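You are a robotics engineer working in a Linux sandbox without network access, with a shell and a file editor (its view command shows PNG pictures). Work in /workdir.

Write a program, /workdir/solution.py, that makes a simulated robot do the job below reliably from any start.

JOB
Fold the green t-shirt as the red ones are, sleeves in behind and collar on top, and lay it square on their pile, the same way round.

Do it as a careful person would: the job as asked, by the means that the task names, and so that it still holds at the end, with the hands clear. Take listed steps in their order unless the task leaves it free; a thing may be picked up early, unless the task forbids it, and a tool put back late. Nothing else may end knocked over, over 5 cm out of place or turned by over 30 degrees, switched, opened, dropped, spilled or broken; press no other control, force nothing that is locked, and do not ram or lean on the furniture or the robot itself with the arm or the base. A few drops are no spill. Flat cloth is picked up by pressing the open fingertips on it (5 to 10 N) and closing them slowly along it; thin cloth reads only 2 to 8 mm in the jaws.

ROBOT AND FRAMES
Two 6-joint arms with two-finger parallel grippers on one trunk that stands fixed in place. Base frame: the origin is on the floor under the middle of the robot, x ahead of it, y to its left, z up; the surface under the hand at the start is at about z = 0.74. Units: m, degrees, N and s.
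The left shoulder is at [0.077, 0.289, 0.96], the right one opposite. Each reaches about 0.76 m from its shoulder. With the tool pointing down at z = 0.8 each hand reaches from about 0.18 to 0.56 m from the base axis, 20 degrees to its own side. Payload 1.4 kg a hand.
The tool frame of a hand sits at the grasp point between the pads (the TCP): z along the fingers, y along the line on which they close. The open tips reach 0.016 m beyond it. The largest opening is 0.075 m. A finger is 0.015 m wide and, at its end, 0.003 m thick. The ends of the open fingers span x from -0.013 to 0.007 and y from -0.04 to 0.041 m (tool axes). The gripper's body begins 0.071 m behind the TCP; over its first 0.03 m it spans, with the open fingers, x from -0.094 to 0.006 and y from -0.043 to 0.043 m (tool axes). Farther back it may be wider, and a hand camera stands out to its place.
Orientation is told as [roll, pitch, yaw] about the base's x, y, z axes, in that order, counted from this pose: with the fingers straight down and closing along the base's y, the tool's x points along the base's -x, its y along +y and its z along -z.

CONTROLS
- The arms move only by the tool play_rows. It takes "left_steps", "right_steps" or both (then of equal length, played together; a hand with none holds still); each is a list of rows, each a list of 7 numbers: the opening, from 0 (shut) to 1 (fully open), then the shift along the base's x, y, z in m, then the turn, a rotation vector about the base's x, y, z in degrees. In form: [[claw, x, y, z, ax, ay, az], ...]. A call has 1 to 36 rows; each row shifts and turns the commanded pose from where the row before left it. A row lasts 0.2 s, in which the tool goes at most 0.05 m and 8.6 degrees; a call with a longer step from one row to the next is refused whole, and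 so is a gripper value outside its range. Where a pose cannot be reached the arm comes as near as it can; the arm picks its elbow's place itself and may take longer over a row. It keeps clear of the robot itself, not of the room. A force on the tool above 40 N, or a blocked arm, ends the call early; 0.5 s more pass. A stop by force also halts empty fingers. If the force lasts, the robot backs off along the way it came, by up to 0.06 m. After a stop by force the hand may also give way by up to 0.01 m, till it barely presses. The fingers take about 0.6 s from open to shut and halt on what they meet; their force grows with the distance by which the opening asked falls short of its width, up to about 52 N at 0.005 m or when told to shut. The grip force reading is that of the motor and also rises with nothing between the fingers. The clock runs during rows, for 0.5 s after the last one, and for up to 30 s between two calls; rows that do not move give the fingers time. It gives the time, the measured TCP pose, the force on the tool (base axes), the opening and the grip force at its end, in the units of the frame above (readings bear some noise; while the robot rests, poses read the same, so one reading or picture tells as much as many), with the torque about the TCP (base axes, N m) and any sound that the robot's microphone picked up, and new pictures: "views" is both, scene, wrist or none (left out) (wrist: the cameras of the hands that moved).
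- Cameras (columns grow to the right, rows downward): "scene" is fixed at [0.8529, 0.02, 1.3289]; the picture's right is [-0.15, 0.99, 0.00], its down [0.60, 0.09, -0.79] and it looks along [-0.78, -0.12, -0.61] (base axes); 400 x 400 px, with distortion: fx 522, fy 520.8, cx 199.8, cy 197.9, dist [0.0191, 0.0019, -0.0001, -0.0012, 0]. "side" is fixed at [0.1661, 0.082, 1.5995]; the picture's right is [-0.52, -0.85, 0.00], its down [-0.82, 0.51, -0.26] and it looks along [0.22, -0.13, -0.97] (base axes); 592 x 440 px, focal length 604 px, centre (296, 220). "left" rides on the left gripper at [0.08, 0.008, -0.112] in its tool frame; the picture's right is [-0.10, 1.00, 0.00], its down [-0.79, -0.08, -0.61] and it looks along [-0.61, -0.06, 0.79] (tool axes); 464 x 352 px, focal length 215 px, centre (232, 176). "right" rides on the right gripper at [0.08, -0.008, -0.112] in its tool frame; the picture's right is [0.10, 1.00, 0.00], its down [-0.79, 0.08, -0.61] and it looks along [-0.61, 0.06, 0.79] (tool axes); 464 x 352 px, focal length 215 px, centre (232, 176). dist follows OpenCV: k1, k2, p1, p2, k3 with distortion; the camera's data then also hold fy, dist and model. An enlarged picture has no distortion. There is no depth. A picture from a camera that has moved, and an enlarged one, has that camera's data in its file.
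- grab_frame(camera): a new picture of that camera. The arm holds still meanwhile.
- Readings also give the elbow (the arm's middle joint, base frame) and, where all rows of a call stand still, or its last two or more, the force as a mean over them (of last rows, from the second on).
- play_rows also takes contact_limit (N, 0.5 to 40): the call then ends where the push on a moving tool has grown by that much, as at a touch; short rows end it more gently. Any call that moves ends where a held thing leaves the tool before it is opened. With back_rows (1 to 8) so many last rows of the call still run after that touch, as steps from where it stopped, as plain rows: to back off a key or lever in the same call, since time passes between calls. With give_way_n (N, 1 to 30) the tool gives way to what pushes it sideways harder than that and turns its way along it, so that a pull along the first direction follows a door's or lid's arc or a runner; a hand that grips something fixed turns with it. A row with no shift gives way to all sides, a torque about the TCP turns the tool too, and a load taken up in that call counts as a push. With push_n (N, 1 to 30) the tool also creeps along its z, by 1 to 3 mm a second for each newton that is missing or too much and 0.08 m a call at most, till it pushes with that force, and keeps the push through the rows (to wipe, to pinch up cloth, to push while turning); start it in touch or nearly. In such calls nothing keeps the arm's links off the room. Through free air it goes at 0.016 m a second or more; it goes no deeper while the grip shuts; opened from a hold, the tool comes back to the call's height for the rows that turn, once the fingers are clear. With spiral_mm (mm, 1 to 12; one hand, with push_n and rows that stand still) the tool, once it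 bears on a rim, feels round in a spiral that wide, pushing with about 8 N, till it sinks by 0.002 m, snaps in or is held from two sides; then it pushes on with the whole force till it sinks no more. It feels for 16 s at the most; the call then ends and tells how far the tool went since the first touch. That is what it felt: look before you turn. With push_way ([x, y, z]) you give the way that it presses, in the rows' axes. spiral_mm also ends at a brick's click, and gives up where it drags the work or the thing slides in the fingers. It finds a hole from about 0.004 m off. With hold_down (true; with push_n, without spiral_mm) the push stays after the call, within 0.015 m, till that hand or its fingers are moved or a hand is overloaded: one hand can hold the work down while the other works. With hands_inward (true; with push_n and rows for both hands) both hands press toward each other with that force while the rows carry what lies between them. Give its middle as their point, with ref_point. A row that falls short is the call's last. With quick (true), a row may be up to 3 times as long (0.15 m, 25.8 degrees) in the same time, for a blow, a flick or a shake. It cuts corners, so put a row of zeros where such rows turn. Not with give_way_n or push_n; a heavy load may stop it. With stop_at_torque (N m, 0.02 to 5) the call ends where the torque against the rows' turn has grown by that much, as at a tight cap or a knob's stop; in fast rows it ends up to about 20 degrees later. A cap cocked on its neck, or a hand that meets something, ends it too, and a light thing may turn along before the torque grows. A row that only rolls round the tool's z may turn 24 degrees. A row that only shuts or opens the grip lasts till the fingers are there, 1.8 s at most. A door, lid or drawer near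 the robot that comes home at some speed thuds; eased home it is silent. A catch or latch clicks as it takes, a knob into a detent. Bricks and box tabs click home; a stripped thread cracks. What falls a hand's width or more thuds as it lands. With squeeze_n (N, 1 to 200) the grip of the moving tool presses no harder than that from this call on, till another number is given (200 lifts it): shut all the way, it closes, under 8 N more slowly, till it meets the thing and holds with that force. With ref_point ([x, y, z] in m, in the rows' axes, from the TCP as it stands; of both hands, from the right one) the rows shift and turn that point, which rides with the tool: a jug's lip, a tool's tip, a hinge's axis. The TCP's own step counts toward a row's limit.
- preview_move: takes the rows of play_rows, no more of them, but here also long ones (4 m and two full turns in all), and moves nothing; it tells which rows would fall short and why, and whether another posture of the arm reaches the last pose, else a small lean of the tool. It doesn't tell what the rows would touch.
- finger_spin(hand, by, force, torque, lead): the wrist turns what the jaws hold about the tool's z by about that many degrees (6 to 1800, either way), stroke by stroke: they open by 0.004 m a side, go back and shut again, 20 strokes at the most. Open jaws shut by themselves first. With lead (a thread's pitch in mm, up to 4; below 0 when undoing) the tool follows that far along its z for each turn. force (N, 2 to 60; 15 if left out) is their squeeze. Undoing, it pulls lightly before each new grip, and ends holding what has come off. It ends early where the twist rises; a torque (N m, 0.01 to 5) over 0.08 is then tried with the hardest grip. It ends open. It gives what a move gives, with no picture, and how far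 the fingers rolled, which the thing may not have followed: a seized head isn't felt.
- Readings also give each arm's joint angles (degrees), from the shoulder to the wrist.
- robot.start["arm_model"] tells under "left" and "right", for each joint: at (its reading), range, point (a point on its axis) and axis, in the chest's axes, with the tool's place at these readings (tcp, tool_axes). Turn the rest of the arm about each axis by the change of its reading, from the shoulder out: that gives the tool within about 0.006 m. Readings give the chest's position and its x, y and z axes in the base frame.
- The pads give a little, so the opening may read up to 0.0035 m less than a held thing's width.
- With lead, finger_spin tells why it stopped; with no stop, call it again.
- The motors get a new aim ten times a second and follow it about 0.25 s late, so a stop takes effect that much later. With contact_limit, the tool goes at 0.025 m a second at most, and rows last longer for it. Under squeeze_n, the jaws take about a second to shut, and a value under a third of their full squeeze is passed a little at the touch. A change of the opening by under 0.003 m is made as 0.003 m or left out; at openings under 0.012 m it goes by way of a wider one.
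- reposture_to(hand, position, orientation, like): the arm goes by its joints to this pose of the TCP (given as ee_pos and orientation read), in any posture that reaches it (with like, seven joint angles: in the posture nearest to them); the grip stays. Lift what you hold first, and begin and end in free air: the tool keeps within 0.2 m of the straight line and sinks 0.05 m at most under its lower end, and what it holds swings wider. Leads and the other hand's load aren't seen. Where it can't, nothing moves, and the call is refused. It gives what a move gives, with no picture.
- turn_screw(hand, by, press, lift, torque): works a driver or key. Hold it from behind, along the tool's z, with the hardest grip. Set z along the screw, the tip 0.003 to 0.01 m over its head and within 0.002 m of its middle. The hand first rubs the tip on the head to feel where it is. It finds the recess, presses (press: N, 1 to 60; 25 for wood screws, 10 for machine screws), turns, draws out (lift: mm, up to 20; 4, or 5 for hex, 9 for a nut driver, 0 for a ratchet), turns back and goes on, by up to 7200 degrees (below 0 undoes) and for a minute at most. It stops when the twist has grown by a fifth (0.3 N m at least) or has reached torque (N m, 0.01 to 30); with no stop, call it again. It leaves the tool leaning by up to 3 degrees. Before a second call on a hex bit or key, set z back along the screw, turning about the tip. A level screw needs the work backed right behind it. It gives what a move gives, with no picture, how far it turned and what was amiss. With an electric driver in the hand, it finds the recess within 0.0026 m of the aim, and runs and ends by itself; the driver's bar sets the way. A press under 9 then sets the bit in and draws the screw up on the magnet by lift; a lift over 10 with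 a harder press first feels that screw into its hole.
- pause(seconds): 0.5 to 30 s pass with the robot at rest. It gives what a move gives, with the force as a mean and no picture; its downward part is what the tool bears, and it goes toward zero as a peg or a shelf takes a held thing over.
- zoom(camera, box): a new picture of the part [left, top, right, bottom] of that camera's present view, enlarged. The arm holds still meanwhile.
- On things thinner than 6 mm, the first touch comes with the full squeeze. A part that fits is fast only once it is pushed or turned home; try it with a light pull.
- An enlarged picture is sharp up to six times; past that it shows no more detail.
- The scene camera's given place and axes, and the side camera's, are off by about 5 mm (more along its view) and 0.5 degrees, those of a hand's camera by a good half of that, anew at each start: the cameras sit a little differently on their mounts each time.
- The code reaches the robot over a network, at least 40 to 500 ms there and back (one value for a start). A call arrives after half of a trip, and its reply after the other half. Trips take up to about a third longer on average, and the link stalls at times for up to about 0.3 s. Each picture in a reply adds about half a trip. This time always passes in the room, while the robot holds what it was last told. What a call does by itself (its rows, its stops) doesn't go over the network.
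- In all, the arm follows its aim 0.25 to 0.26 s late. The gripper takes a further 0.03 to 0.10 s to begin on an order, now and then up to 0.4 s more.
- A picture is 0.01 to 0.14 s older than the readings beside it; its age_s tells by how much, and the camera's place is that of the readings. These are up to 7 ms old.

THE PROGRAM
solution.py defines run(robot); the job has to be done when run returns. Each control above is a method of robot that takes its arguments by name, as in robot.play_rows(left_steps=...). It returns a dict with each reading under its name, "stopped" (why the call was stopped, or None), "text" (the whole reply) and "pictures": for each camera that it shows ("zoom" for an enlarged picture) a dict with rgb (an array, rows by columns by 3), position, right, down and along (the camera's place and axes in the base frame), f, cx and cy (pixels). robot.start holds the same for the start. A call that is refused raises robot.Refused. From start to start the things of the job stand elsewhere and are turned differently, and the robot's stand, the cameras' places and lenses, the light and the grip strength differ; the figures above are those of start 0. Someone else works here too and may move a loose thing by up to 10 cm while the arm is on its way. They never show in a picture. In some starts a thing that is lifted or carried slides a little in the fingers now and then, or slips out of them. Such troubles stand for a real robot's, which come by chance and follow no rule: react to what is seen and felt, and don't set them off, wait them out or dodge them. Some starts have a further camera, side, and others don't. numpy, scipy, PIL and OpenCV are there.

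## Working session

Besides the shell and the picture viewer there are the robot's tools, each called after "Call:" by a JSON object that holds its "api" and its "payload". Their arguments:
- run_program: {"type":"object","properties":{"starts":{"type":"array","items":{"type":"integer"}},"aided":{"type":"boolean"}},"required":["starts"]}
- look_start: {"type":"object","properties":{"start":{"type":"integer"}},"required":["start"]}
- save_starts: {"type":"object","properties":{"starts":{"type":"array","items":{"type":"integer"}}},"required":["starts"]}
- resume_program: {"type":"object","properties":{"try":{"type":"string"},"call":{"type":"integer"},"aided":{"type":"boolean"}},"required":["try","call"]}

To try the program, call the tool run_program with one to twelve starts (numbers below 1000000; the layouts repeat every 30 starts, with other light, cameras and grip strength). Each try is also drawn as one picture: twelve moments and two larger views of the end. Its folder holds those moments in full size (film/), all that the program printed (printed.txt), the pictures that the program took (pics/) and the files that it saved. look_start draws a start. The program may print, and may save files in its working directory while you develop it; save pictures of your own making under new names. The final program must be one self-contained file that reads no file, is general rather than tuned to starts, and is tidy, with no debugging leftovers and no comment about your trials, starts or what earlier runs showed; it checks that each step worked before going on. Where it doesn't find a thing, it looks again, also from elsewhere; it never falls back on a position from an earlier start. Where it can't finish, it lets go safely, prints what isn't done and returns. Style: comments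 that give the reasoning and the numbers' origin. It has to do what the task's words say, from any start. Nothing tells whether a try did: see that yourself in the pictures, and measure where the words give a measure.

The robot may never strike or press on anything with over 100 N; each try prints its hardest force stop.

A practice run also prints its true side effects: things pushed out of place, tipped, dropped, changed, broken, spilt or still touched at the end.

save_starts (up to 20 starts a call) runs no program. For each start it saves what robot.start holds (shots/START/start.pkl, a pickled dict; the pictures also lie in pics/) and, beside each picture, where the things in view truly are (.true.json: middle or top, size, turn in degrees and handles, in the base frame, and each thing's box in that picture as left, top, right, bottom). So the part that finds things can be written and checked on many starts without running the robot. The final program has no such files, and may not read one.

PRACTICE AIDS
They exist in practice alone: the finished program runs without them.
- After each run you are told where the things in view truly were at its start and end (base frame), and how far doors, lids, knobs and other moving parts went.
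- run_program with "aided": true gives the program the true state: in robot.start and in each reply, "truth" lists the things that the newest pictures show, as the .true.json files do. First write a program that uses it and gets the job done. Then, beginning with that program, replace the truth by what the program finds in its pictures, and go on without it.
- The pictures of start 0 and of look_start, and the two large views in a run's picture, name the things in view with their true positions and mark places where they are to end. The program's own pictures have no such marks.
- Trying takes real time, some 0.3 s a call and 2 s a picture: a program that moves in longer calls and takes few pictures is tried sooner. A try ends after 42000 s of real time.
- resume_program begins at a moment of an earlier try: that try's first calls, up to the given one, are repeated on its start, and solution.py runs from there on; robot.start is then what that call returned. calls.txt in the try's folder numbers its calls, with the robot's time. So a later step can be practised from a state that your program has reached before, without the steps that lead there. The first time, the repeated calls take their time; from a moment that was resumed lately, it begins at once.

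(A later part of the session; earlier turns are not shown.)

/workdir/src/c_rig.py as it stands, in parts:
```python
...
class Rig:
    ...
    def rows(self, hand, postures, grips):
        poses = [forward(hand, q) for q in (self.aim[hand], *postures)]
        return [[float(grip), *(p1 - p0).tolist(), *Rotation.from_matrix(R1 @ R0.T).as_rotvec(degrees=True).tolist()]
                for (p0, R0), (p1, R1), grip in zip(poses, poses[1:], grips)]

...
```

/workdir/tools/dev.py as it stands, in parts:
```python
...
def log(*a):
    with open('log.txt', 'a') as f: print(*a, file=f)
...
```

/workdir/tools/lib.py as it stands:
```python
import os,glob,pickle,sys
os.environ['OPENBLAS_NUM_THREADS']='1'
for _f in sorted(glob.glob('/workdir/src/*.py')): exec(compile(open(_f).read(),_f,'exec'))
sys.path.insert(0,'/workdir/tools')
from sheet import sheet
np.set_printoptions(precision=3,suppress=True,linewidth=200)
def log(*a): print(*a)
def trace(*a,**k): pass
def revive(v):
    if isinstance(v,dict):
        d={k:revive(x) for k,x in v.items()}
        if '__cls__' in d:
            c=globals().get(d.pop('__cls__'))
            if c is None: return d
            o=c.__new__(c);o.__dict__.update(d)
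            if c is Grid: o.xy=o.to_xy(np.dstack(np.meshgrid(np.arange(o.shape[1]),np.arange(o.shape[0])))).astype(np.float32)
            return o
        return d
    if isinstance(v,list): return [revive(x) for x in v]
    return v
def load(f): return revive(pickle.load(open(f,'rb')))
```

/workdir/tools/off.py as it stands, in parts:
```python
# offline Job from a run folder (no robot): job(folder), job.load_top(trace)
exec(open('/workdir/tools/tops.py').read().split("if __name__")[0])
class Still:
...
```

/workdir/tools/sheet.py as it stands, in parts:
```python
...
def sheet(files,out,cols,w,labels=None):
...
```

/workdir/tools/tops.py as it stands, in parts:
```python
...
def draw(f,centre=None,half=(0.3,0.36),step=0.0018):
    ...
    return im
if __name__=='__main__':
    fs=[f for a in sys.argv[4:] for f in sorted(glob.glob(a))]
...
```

Call:
{"api": "run_program", "payload": {"starts": [0,1,2,3,4,5,6,7,8,9,15,21], "aided": true}}

```text
start 0: the program ran to its end; ended at 296 s after 201 calls; force stops 0; side effects: none; picture: runs/015_start0/film.png
truly, at the start (base frame, m): green t-shirt middle [0.445, 0.033, 0.767], its own corners (two of the hem, then the upper outer ends) [[0.434, 0.119, 0.742], [0.435, 0.077, 0.742], [0.497, -0.016, 0.741], [0.393, 0.094, 0.751]], the middle of its top edge [0.438, 0.127, 0.743], 24% lying open; folded red t-shirt middle [0.41, -0.431, 0.771], turned -89.0 degrees; folded red t-shirt middle [0.42, -0.427, 0.75], turned -91.0 degrees
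truly, at the end (base frame, m): green t-shirt middle [0.365, 0.019, 0.751], its own corners (two of the hem, then the upper outer ends) [[0.497, -0.151, 0.746], [0.256, -0.195, 0.748], [0.418, 0.047, 0.741], [0.488, 0.188, 0.748]], the middle of its top edge [0.272, 0.21, 0.742], 62% lying open; folded red t-shirt middle [0.41, -0.431, 0.771], turned -89.0 degrees; folded red t-shirt middle [0.42, -0.427, 0.75], turned -91.0 degrees

start 1: the program ran to its end; ended at 383 s after 219 calls; force stops 0; side effects: none; picture: runs/015_start1/film.png
truly, at the start (base frame, m): green t-shirt middle [0.377, -0.067, 0.767], its own corners (two of the hem, then the upper outer ends) [[0.355, 0.018, 0.742], [0.362, -0.024, 0.742], [0.434, -0.11, 0.741], [0.318, -0.012, 0.751]], the middle of its top edge [0.359, 0.025, 0.743], 24% lying open; folded red t-shirt middle [0.36, -0.481, 0.771], turned -89.0 degrees; folded red t-shirt middle [0.37, -0.477, 0.75], turned -91.0 degrees
truly, at the end (base frame, m): green t-shirt middle [0.415, -0.029, 0.747], its own corners (two of the hem, then the upper outer ends) [[0.542, 0.161, 0.742], [0.318, 0.158, 0.765], [0.246, -0.188, 0.757], [0.651, -0.062, 0.741]], the middle of its top edge [0.433, -0.203, 0.742], 84% lying open; folded red t-shirt middle [0.36, -0.481, 0.771], turned -89.0 degrees; folded red t-shirt middle [0.37, -0.477, 0.75], turned -91.0 degrees

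start 2: the program ran to its end; ended at 351 s after 209 calls; force stops 0; side effects: none; picture: runs/015_start2/film.png
truly, at the start (base frame, m): green t-shirt middle [0.47, -0.303, 0.767], its own corners (two of the hem, then the upper outer ends) [[0.451, -0.218, 0.742], [0.456, -0.26, 0.742], [0.525, -0.347, 0.741], [0.413, -0.246, 0.751]], the middle of its top edge [0.454, -0.211, 0.743], 24% lying open
truly, at the end (base frame, m): green t-shirt middle [0.421, -0.095, 0.745], its own corners (two of the hem, then the upper outer ends) [[0.358, 0.125, 0.769], [0.527, 0.129, 0.742], [0.634, -0.2, 0.747], [0.456, -0.2, 0.75]], the middle of its top edge [0.392, -0.291, 0.742], 73% lying open

start 3: the program ran to its end; ended at 202 s after 146 calls; force stops 0; side effects: none; picture: runs/015_start3/film.png
truly, at the start (base frame, m): green t-shirt middle [0.383, -0.029, 0.767], its own corners (two of the hem, then the upper outer ends) [[0.382, 0.058, 0.742], [0.378, 0.016, 0.742], [0.428, -0.084, 0.741], [0.339, 0.038, 0.751]], the middle of its top edge [0.387, 0.064, 0.743], 24% lying open; folded red t-shirt middle [0.41, -0.431, 0.771], turned -89.0 degrees; folded red t-shirt middle [0.42, -0.427, 0.75], turned -91.0 degrees
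truly, at the end (base frame, m): green t-shirt middle [0.346, 0.092, 0.758], its own corners (two of the hem, then the upper outer ends) [[0.306, 0.186, 0.758], [0.408, 0.183, 0.771], [0.308, 0.084, 0.749], [0.406, 0.121, 0.767]], the middle of its top edge [0.352, 0.157, 0.773], 24% lying open; folded red t-shirt middle [0.41, -0.431, 0.771], turned -89.0 degrees
EXC ValueError('attempt to get argmax of an empty sequence')

start 4: the program ran to its end; ended at 241 s after 166 calls; force stops 0; side effects: none; picture: runs/015_start4/film.png
truly, at the start (base frame, m): green t-shirt middle [0.371, -0.178, 0.767], its own corners (two of the hem, then the upper outer ends) [[0.358, -0.092, 0.742], [0.36, -0.134, 0.742], [0.424, -0.225, 0.741], [0.318, -0.118, 0.751]], the middle of its top edge [0.362, -0.085, 0.743], 24% lying open
truly, at the end (base frame, m): green t-shirt middle [0.327, -0.69, 0.805], its own corners (two of the hem, then the upper outer ends) [[0.446, -0.697, 0.788], [0.41, -0.732, 0.784], [0.323, -0.611, 0.786], [0.319, -0.743, 0.819]], the middle of its top edge [0.402, -0.74, 0.838], 22% lying open; folded red t-shirt middle [0.36, -0.681, 0.771], turned -89.0 degrees; folded red t-shirt middle [0.37, -0.677, 0.75], turned -91.0 degrees

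start 5: the program ran to its end; ended at 233 s after 155 calls; force stops 0; side effects: none; picture: runs/015_start5/film.png
truly, at the start (base frame, m): green t-shirt middle [0.418, -0.192, 0.767], its own corners (two of the hem, then the upper outer ends) [[0.427, -0.106, 0.742], [0.419, -0.147, 0.742], [0.457, -0.252, 0.741], [0.382, -0.121, 0.751]], the middle of its top edge [0.433, -0.1, 0.743], 24% lying open; folded red t-shirt middle [0.36, -0.581, 0.771], turned -89.0 degrees; folded red t-shirt middle [0.37, -0.577, 0.75], turned -91.0 degrees
truly, at the end (base frame, m): green t-shirt middle [0.36, -0.595, 0.805], its own corners (two of the hem, then the upper outer ends) [[0.429, -0.538, 0.786], [0.445, -0.623, 0.787], [0.39, -0.608, 0.81], [0.455, -0.575, 0.818]], the middle of its top edge [0.425, -0.628, 0.825], 22% lying open; folded red t-shirt middle [0.36, -0.581, 0.771], turned -89.0 degrees; folded red t-shirt middle [0.37, -0.577, 0.75], turned -91.0 degrees

start 6: the program ran to its end; ended at 322 s after 202 calls; force stops 0; side effects: none; picture: runs/015_start6/film.png
truly, at the start (base frame, m): green t-shirt middle [0.385, -0.218, 0.767], its own corners (two of the hem, then the upper outer ends) [[0.382, -0.131, 0.742], [0.379, -0.173, 0.742], [0.432, -0.272, 0.741], [0.339, -0.152, 0.751]], the middle of its top edge [0.386, -0.124, 0.743], 24% lying open; folded red t-shirt middle [0.36, -0.681, 0.771], turned -89.0 degrees; folded red t-shirt middle [0.37, -0.677, 0.75], turned -91.0 degrees
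truly, at the end (base frame, m): green t-shirt middle [0.355, -0.062, 0.747], its own corners (two of the hem, then the upper outer ends) [[0.415, -0.014, 0.742], [0.249, 0.192, 0.743], [0.564, 0.049, 0.743], [0.279, -0.298, 0.761]], the middle of its top edge [0.466, -0.187, 0.744], 68% lying open; folded red t-shirt middle [0.37, -0.677, 0.75], turned -91.0 degrees

start 7: the program ran to its end; ended at 387 s after 238 calls; force stops 0; side effects: none; picture: runs/015_start7/film.png
truly, at the start (base frame, m): green t-shirt middle [0.397, -0.072, 0.767], its own corners (two of the hem, then the upper outer ends) [[0.41, 0.014, 0.742], [0.399, -0.027, 0.742], [0.433, -0.133, 0.741], [0.364, 0.002, 0.751]], the middle of its top edge [0.416, 0.02, 0.743], 24% lying open; folded red t-shirt middle [0.41, -0.531, 0.771], turned -89.0 degrees; folded red t-shirt middle [0.42, -0.527, 0.75], turned -91.0 degrees
truly, at the end (base frame, m): green t-shirt middle [0.342, 0.013, 0.747], its own corners (two of the hem, then the upper outer ends) [[0.477, 0.002, 0.742], [0.336, 0.216, 0.742], [0.487, 0.165, 0.756], [0.259, -0.245, 0.753]], the middle of its top edge [0.436, -0.085, 0.742], 56% lying open; folded red t-shirt middle [0.41, -0.531, 0.771], turned -89.0 degrees; folded red t-shirt middle [0.42, -0.527, 0.75], turned -91.0 degrees

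start 8: the program ran to its end; ended at 299 s after 200 calls; force stops 0; side effects: none; picture: runs/015_start8/film.png
truly, at the start (base frame, m): green t-shirt middle [0.362, -0.208, 0.767], its own corners (two of the hem, then the upper outer ends) [[0.366, -0.121, 0.742], [0.36, -0.162, 0.742], [0.405, -0.265, 0.741], [0.322, -0.138, 0.751]], the middle of its top edge [0.371, -0.114, 0.743], 24% lying open; folded red t-shirt middle [0.41, -0.681, 0.771], turned -89.0 degrees
truly, at the end (base frame, m): green t-shirt middle [0.356, -0.072, 0.749], its own corners (two of the hem, then the upper outer ends) [[0.293, 0.153, 0.75], [0.441, 0.136, 0.756], [0.338, -0.179, 0.775], [0.418, -0.165, 0.753]], the middle of its top edge [0.349, -0.256, 0.742], 47% lying open

start 9: the program ran to its end; ended at 290 s after 194 calls; force stops 0; side effects: none; picture: runs/015_start9/film.png
truly, at the start (base frame, m): green t-shirt middle [0.344, -0.028, 0.767], its own corners (two of the hem, then the upper outer ends) [[0.376, 0.053, 0.742], [0.357, 0.016, 0.742], [0.365, -0.096, 0.741], [0.329, 0.051, 0.751]], the middle of its top edge [0.384, 0.057, 0.743], 24% lying open; folded red t-shirt middle [0.36, -0.481, 0.771], turned -89.0 degrees; folded red t-shirt middle [0.37, -0.477, 0.75], turned -91.0 degrees
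truly, at the end (base frame, m): green t-shirt middle [0.447, -0.009, 0.745], its own corners (two of the hem, then the upper outer ends) [[0.559, 0.198, 0.765], [0.307, 0.187, 0.75], [0.217, -0.156, 0.745], [0.694, -0.062, 0.742]], the middle of its top edge [0.476, -0.187, 0.745], 92% lying open; folded red t-shirt middle [0.36, -0.481, 0.771], turned -89.0 degrees; folded red t-shirt middle [0.37, -0.477, 0.75], turned -91.0 degrees

start 15: the program ran to its end; ended at 376 s after 227 calls; force stops 0; side effects: none; picture: runs/015_start15/film.png
truly, at the start (base frame, m): green t-shirt middle [0.388, 0.025, 0.767], its own corners (two of the hem, then the upper outer ends) [[0.356, 0.106, 0.742], [0.368, 0.065, 0.742], [0.45, -0.011, 0.741], [0.323, 0.072, 0.751]], the middle of its top edge [0.359, 0.114, 0.743], 24% lying open; folded red t-shirt middle [0.41, -0.431, 0.771], turned -89.0 degrees; folded red t-shirt middle [0.42, -0.427, 0.75], turned -91.0 degrees
truly, at the end (base frame, m): green t-shirt middle [0.457, -0.012, 0.744], its own corners (two of the hem, then the upper outer ends) [[0.588, 0.225, 0.749], [0.294, 0.181, 0.752], [0.233, -0.162, 0.75], [0.711, -0.073, 0.745]], the middle of its top edge [0.485, -0.2, 0.742], 95% lying open; folded red t-shirt middle [0.41, -0.431, 0.771], turned -89.0 degrees; folded red t-shirt middle [0.42, -0.427, 0.75], turned -91.0 degrees

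start 21: the program ran to its end; ended at 191 s after 149 calls; force stops 0; side effects: none; picture: runs/015_start21/film.png
truly, at the start (base frame, m): green t-shirt middle [0.409, -0.04, 0.767], its own corners (two of the hem, then the upper outer ends) [[0.399, 0.046, 0.742], [0.4, 0.004, 0.742], [0.46, -0.09, 0.741], [0.359, 0.022, 0.751]], the middle of its top edge [0.404, 0.053, 0.743], 24% lying open; folded red t-shirt middle [0.41, -0.431, 0.771], turned -89.0 degrees
truly, at the end (base frame, m): green t-shirt middle [0.402, -0.431, 0.804], its own corners (two of the hem, then the upper outer ends) [[0.523, -0.383, 0.782], [0.51, -0.451, 0.805], [0.41, -0.372, 0.793], [0.421, -0.486, 0.808]], the middle of its top edge [0.464, -0.442, 0.826], 19% lying open; folded red t-shirt middle [0.41, -0.431, 0.771], turned -89.0 degrees; folded red t-shirt middle [0.42, -0.427, 0.75], turned -91.0 degrees
```

```bash
cd /workdir; cat > tools/seq.py <<'E'
# one line per try: the sequence of looks, troubles and missing plans
import sys,glob,re
for d in sorted(glob.glob(f'/workdir/runs/{sys.argv[1]}_start*'),key=lambda d:int(d.split('start')[-1])):
    o=[];n=0
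    for l in open(d+'/log.txt'):
        m=re.match(r'(\d+) \[',l)
        if m:
            n=m[1]
            if 'STOPPED' in l: o.append('STOP@'+n)
            elif '|!!' in l: o.append('!!@'+n)
        m=re.match(r'\s+# (after_\w+|end|TROUBLE.*|no plan|lie \S+)',l)
        if m: o.append(m[1].replace('after_','').replace('lie ','m')+('@'+n if m[1].startswith('after') else ''))
        if l.startswith('Traceback'): o.append('EXC')
    print(d.split('start')[-1],' '.join(o))
E
python3 tools/seq.py 015
```

```text
0 start@53 m0.27 spread@73 m0.73 hem@84 m0.97 side@95 m0.84 TROUBLE a place on the way is out of reach side@108 m0.84 side@119 m0.88 spread@140 m0.63 side@151 m0.76 no plan no plan spread@171 m0.74 side@183 m0.64
1 start@53 m0.3 spread@74 m0.62 hem@85 m1.17 side@97 m0.87 no plan side@111 m0.84 TROUBLE the fingers missed the cloth !!@122 side@130 m0.86 spread@152 m0.9 side@164 m0.58 spread@185 m0.9 no plan spread@210 m0.53
2 start@57 m0.28 spread@78 m0.65 side@93 m0.55 TROUBLE the fingers missed the cloth !!@102 side@110 m0.72 TROUBLE the fingers missed the cloth !!@119 side@127 m0.78 no plan no plan spread@147 m0.47 no plan no plan spread@167 m0.83 hem@181 m0.67 hem@191 m0.71 side@201 m0.66
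3 start@53 m0.27 spread@74 m0.63 hem@85 m0.84 side@96 m0.97 over@107 m0.83 strip@121 half@134 TROUBLE the cloth isn't where it was seen end EXC
4 start@53 m0.28 spread@74 m0.53 side@86 m0.72 hem@98 m1.06 side@109 m1.29 over@121 m0.81 strip@135 half@148 end end
5 start@53 m0.27 spread@74 m0.62 side@86 m0.85 side@98 m0.8 over@110 m0.48 strip@124 half@137 end end
6 start@53 m0.27 spread@75 m0.49 side@86 m0.69 side@98 m0.6 hem@110 m1.07 no plan side@121 m1.09 side@133 m0.68 no plan no plan spread@153 m0.77 TROUBLE the fingers missed the cloth !!@162 side@167 m0.78 STOP@175 side@183 m0.44
7 start@55 m0.29 spread@76 m0.33 spread@96 m0.36 spread@116 m0.67 side@128 m0.75 STOP@133 side@148 m0.38 spread@168 m0.42 spread@189 m0.45 hem@200 m0.51 no plan spread@221 m0.76 no plan
8 start@53 m0.29 spread@77 m0.55 TROUBLE the fingers missed the cloth !!@86 hem@91 m0.54 STOP@96 hem@101 m0.47 spread@122 m0.42 no plan spread@142 m0.86 hem@153 m0.85 side@164 m1.17 over@176 m0.71 strip@190 TROUBLE the fingers missed the cloth
9 start@53 m0.26 spread@76 m0.64 hem@88 m1.12 side@98 m1.03 over@110 m0.51 hem@122 m0.7 hem@133 m0.74 spread@154 m0.37 spread@174 m0.97 hem@186 m0.95
15 start@53 m0.28 spread@74 m0.35 spread@94 m0.65 spread@120 m0.66 side@132 m0.73 side@144 m0.71 no plan no plan spread@166 m0.73 no plan spread@187 m0.86 no plan spread@208 m0.82 hem@219 m1.17
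21 start@53 m0.27 spread@75 m0.58 hem@86 m1.07 side@97 m1.16 over@108 m0.9 strip@122 half@135 end end
```

```bash
cd /workdir
python3 - <<'E'
exec(open('/workdir/tools/tops.py').read().split("if __name__")[0])
ims=[];names=[]
for s in (3,4,5,21):
    fs=sorted(glob.glob(f'/workdir/runs/015_start{s}/tr_*_after_*.pkl'))[-5:]+sorted(glob.glob(f'/workdir/runs/015_start{s}/tr_*_end.pkl'))
    for f in fs:
        ims.append(draw(f,None,(0.26,0.27),0.0016));names.append(f.split('start')[1].replace('tr_','').replace('after_','')[:-4])
sheet(ims,'/workdir/v/a.png',6,330,names)
E
```

```text
(no output)
```

View /workdir/v/a.png

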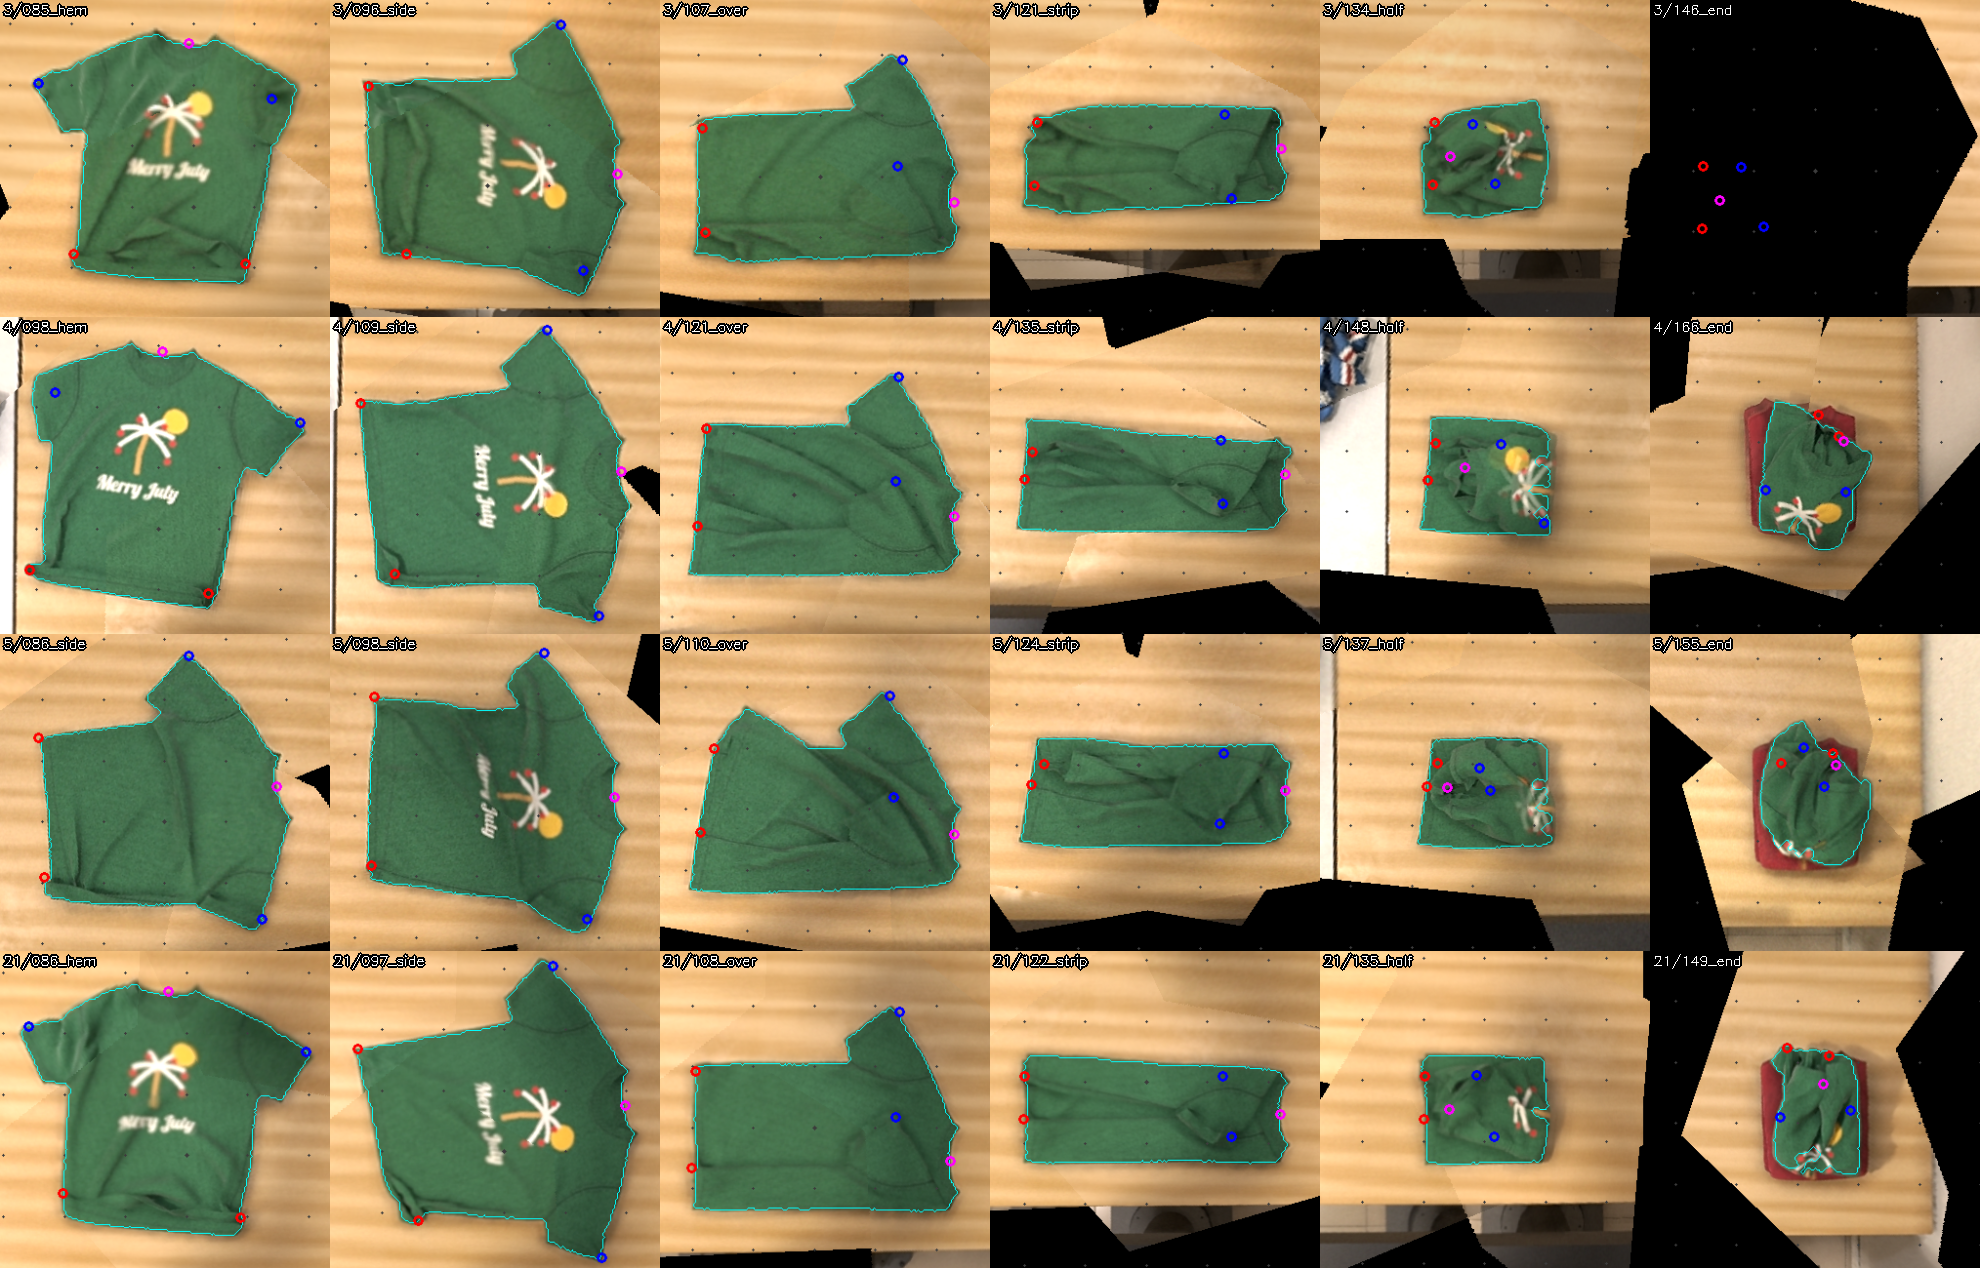

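```bash
cd /workdir && ls runs/015_start21/s_* runs/015_start4/s_* | xargs -n1 basename | tr '\n' ' '; python3 - <<'E'
exec(open('/workdir/tools/tops.py').read().split("if __name__")[0])
ims=[];names=[]
for s in (21,4,5):
    for f in sorted(glob.glob(f'/workdir/runs/015_start{s}/s_*side.jpg'))[2:]+sorted(glob.glob(f'/workdir/runs/015_start{s}/s_*scene.jpg'))[2:]:
        ims.append(cv2.imread(f));names.append(f.split('start')[1][:-4])
sheet(ims,'/workdir/v/a.png',6,330,names)
E
grep -h variant runs/015_start{21,4,5,3}/log.txt | cut -c1-200; grep '#' runs/015_start21/log.txt | tail -18 | cut -c1-200
```

```text
s_113_foldmid_scene.jpg s_114_foldmid_side.jpg s_116_fold_scene.jpg s_117_fold_side.jpg s_126_foldmid_scene.jpg s_127_foldmid_side.jpg s_129_fold_scene.jpg s_130_fold_side.jpg s_141_carry_scene.jpg s_142_carry_side.jpg s_143_carry_left.jpg s_126_foldmid_scene.jpg s_127_foldmid_side.jpg s_129_fold_scene.jpg s_130_fold_side.jpg s_139_foldmid_scene.jpg s_140_foldmid_side.jpg s_142_fold_scene.jpg s_143_fold_side.jpg s_156_carry_scene.jpg s_157_carry_side.jpg s_158_carry_left.jpg    # variant {'lead': 0.065, 'inset': 0.018, 'rib': 0, 'lean': 20, 'rise': 0.75, 'neck': 0.02, 'across': 0, 'wide': 0.5, 'lean2': 60, 'carry': 0.025, 'film': 1}
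   # variant {'lead': 0.065, 'inset': 0.01, 'rib': 0, 'lean': 20, 'rise': 0.5, 'neck': 0.02, 'across': 0, 'wide': 0.5, 'lean2': 35, 'carry': 0.012, 'film': 1}
   # variant {'lead': 0.065, 'inset': 0.018, 'rib': 0, 'lean': 20, 'rise': 0.9, 'neck': 0.02, 'across': 0, 'wide': 0.5, 'lean2': 35, 'carry': 0.025, 'film': 1}
   # variant {'lead': 0.065, 'inset': 0.018, 'rib': 90, 'lean': 45, 'rise': 0.75, 'neck': 0.02, 'across': 0, 'wide': 0.5, 'lean2': 35, 'carry': 0.025, 'film': 1}
   # near fold -0.082 -0.087 rough 0.0014 print 0.0
   # hover {'left': (array([ 0.004, -0.   ]), np.float64(0.03304076756599672)), 'right': (array([ 0.004, -0.   ]), np.float64(0.029027164736402877))} {'left': array([-0.002, -0.001, -0.   ]), 'right':
   # pinched {'left': (array([0.488, 0.176, 0.742]), array([0.489, 0.177]), -89, 0.0, 0.002), 'right': (array([ 0.585, -0.121,  0.743]), array([ 0.585, -0.122]), -8, 17.0, 0.0033)}
   # folded {'left': (array([0.425, 0.181, 0.749]), array([0.423, 0.181]), 0.002), 'right': (array([ 0.334, -0.122,  0.757]), array([ 0.325, -0.125]), 0.0033)}
   # after_strip 2 0.0696
   # box [ 0.35  -0.013] -91.6 [0.417 0.161] out 0.009 in 0.008
   # hover {'right': (array([-0.   , -0.002]), np.float64(0.02688782666478473))} {'right': array([ 0.   ,  0.002, -0.003])}
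   # pinched {'right': (array([ 0.346, -0.202,  0.742]), array([ 0.345, -0.203]), 88, 0.0, 0.0023)}
   # folded {'right': (array([0.355, 0.166, 0.766]), array([0.355, 0.171]), 0.0023)}
   # after_half 2 0.0348
   # box [0.353 0.099] -89.4 [0.195 0.174] out 0.007 in 0.021
   # pile {'centre': array([ 0.411, -0.43 ]), 'yaw': 2.385948419570923, 'size': array([0.207, 0.18 ])}
   # hover {'right': (array([ 0.014, -0.002]), np.float64(0.08170836571247608))} {'right': array([ 0.001,  0.005, -0.002])}
   # pinched {'right': (array([0.369, 0.028, 0.751]), array([0.367, 0.024]), 1, 0.0, 0.0083)}
   # carried [ 0.338 -0.435  0.801] [ 0.335 -0.433] 0.0046
   # end 1 0.0253
   # box [ 0.421 -0.433] -2.4 [0.193 0.129] out 0.013 in 0.035
   # end (array([ 0.01 , -0.003]), np.float64(-4.761926254045136), array([0.193, 0.129]))
```

View /workdir/v/a.png

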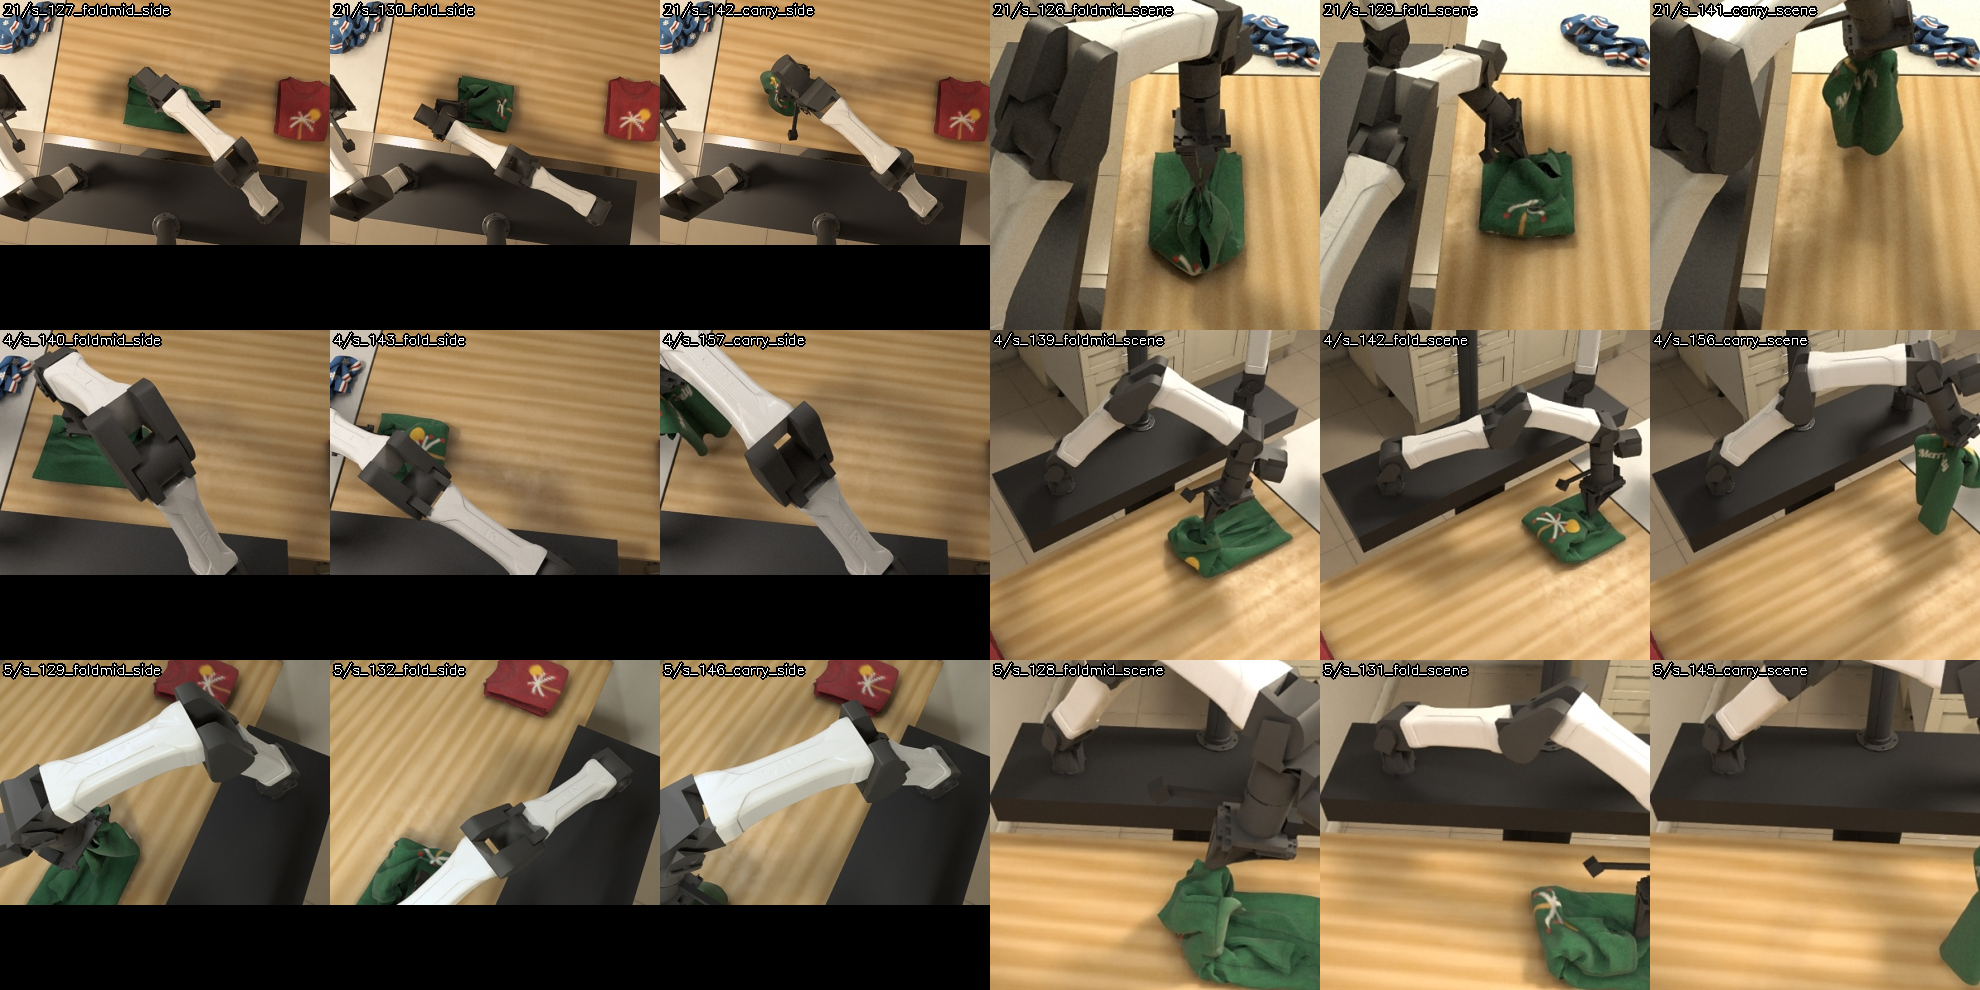

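```bash
cd /workdir
cat > tools/rows.py <<'E'
# usage: rows.py RUN width n start... : one row of top views per start
exec(open('/workdir/tools/tops.py').read().split("if __name__")[0])
ims=[];names=[];n=int(sys.argv[3])
for s in sys.argv[4:]:
    s,_,k=s.partition(':');k=int(k or 1)
    fs=sorted(glob.glob(f'/workdir/runs/{sys.argv[1]}_start{s}/tr_*_after_*.pkl')+glob.glob(f'/workdir/runs/{sys.argv[1]}_start{s}/tr_*_end.pkl'))[k:][:n]
    for f in fs:
        ims.append(draw(f,None,(0.27,0.29),0.002));names.append(f.split('start')[1].replace('tr_','').replace('after_','')[:-4])
    for _ in range(n-len(fs)): ims.append(np.zeros((270,290,3),np.uint8));names.append('')
sheet(ims,'/workdir/v/a.png',n,int(sys.argv[2]),names)
E
python3 tools/rows.py 015 240 8 0 1 2 6 7 8 9 15
```

```text
(no output)
```

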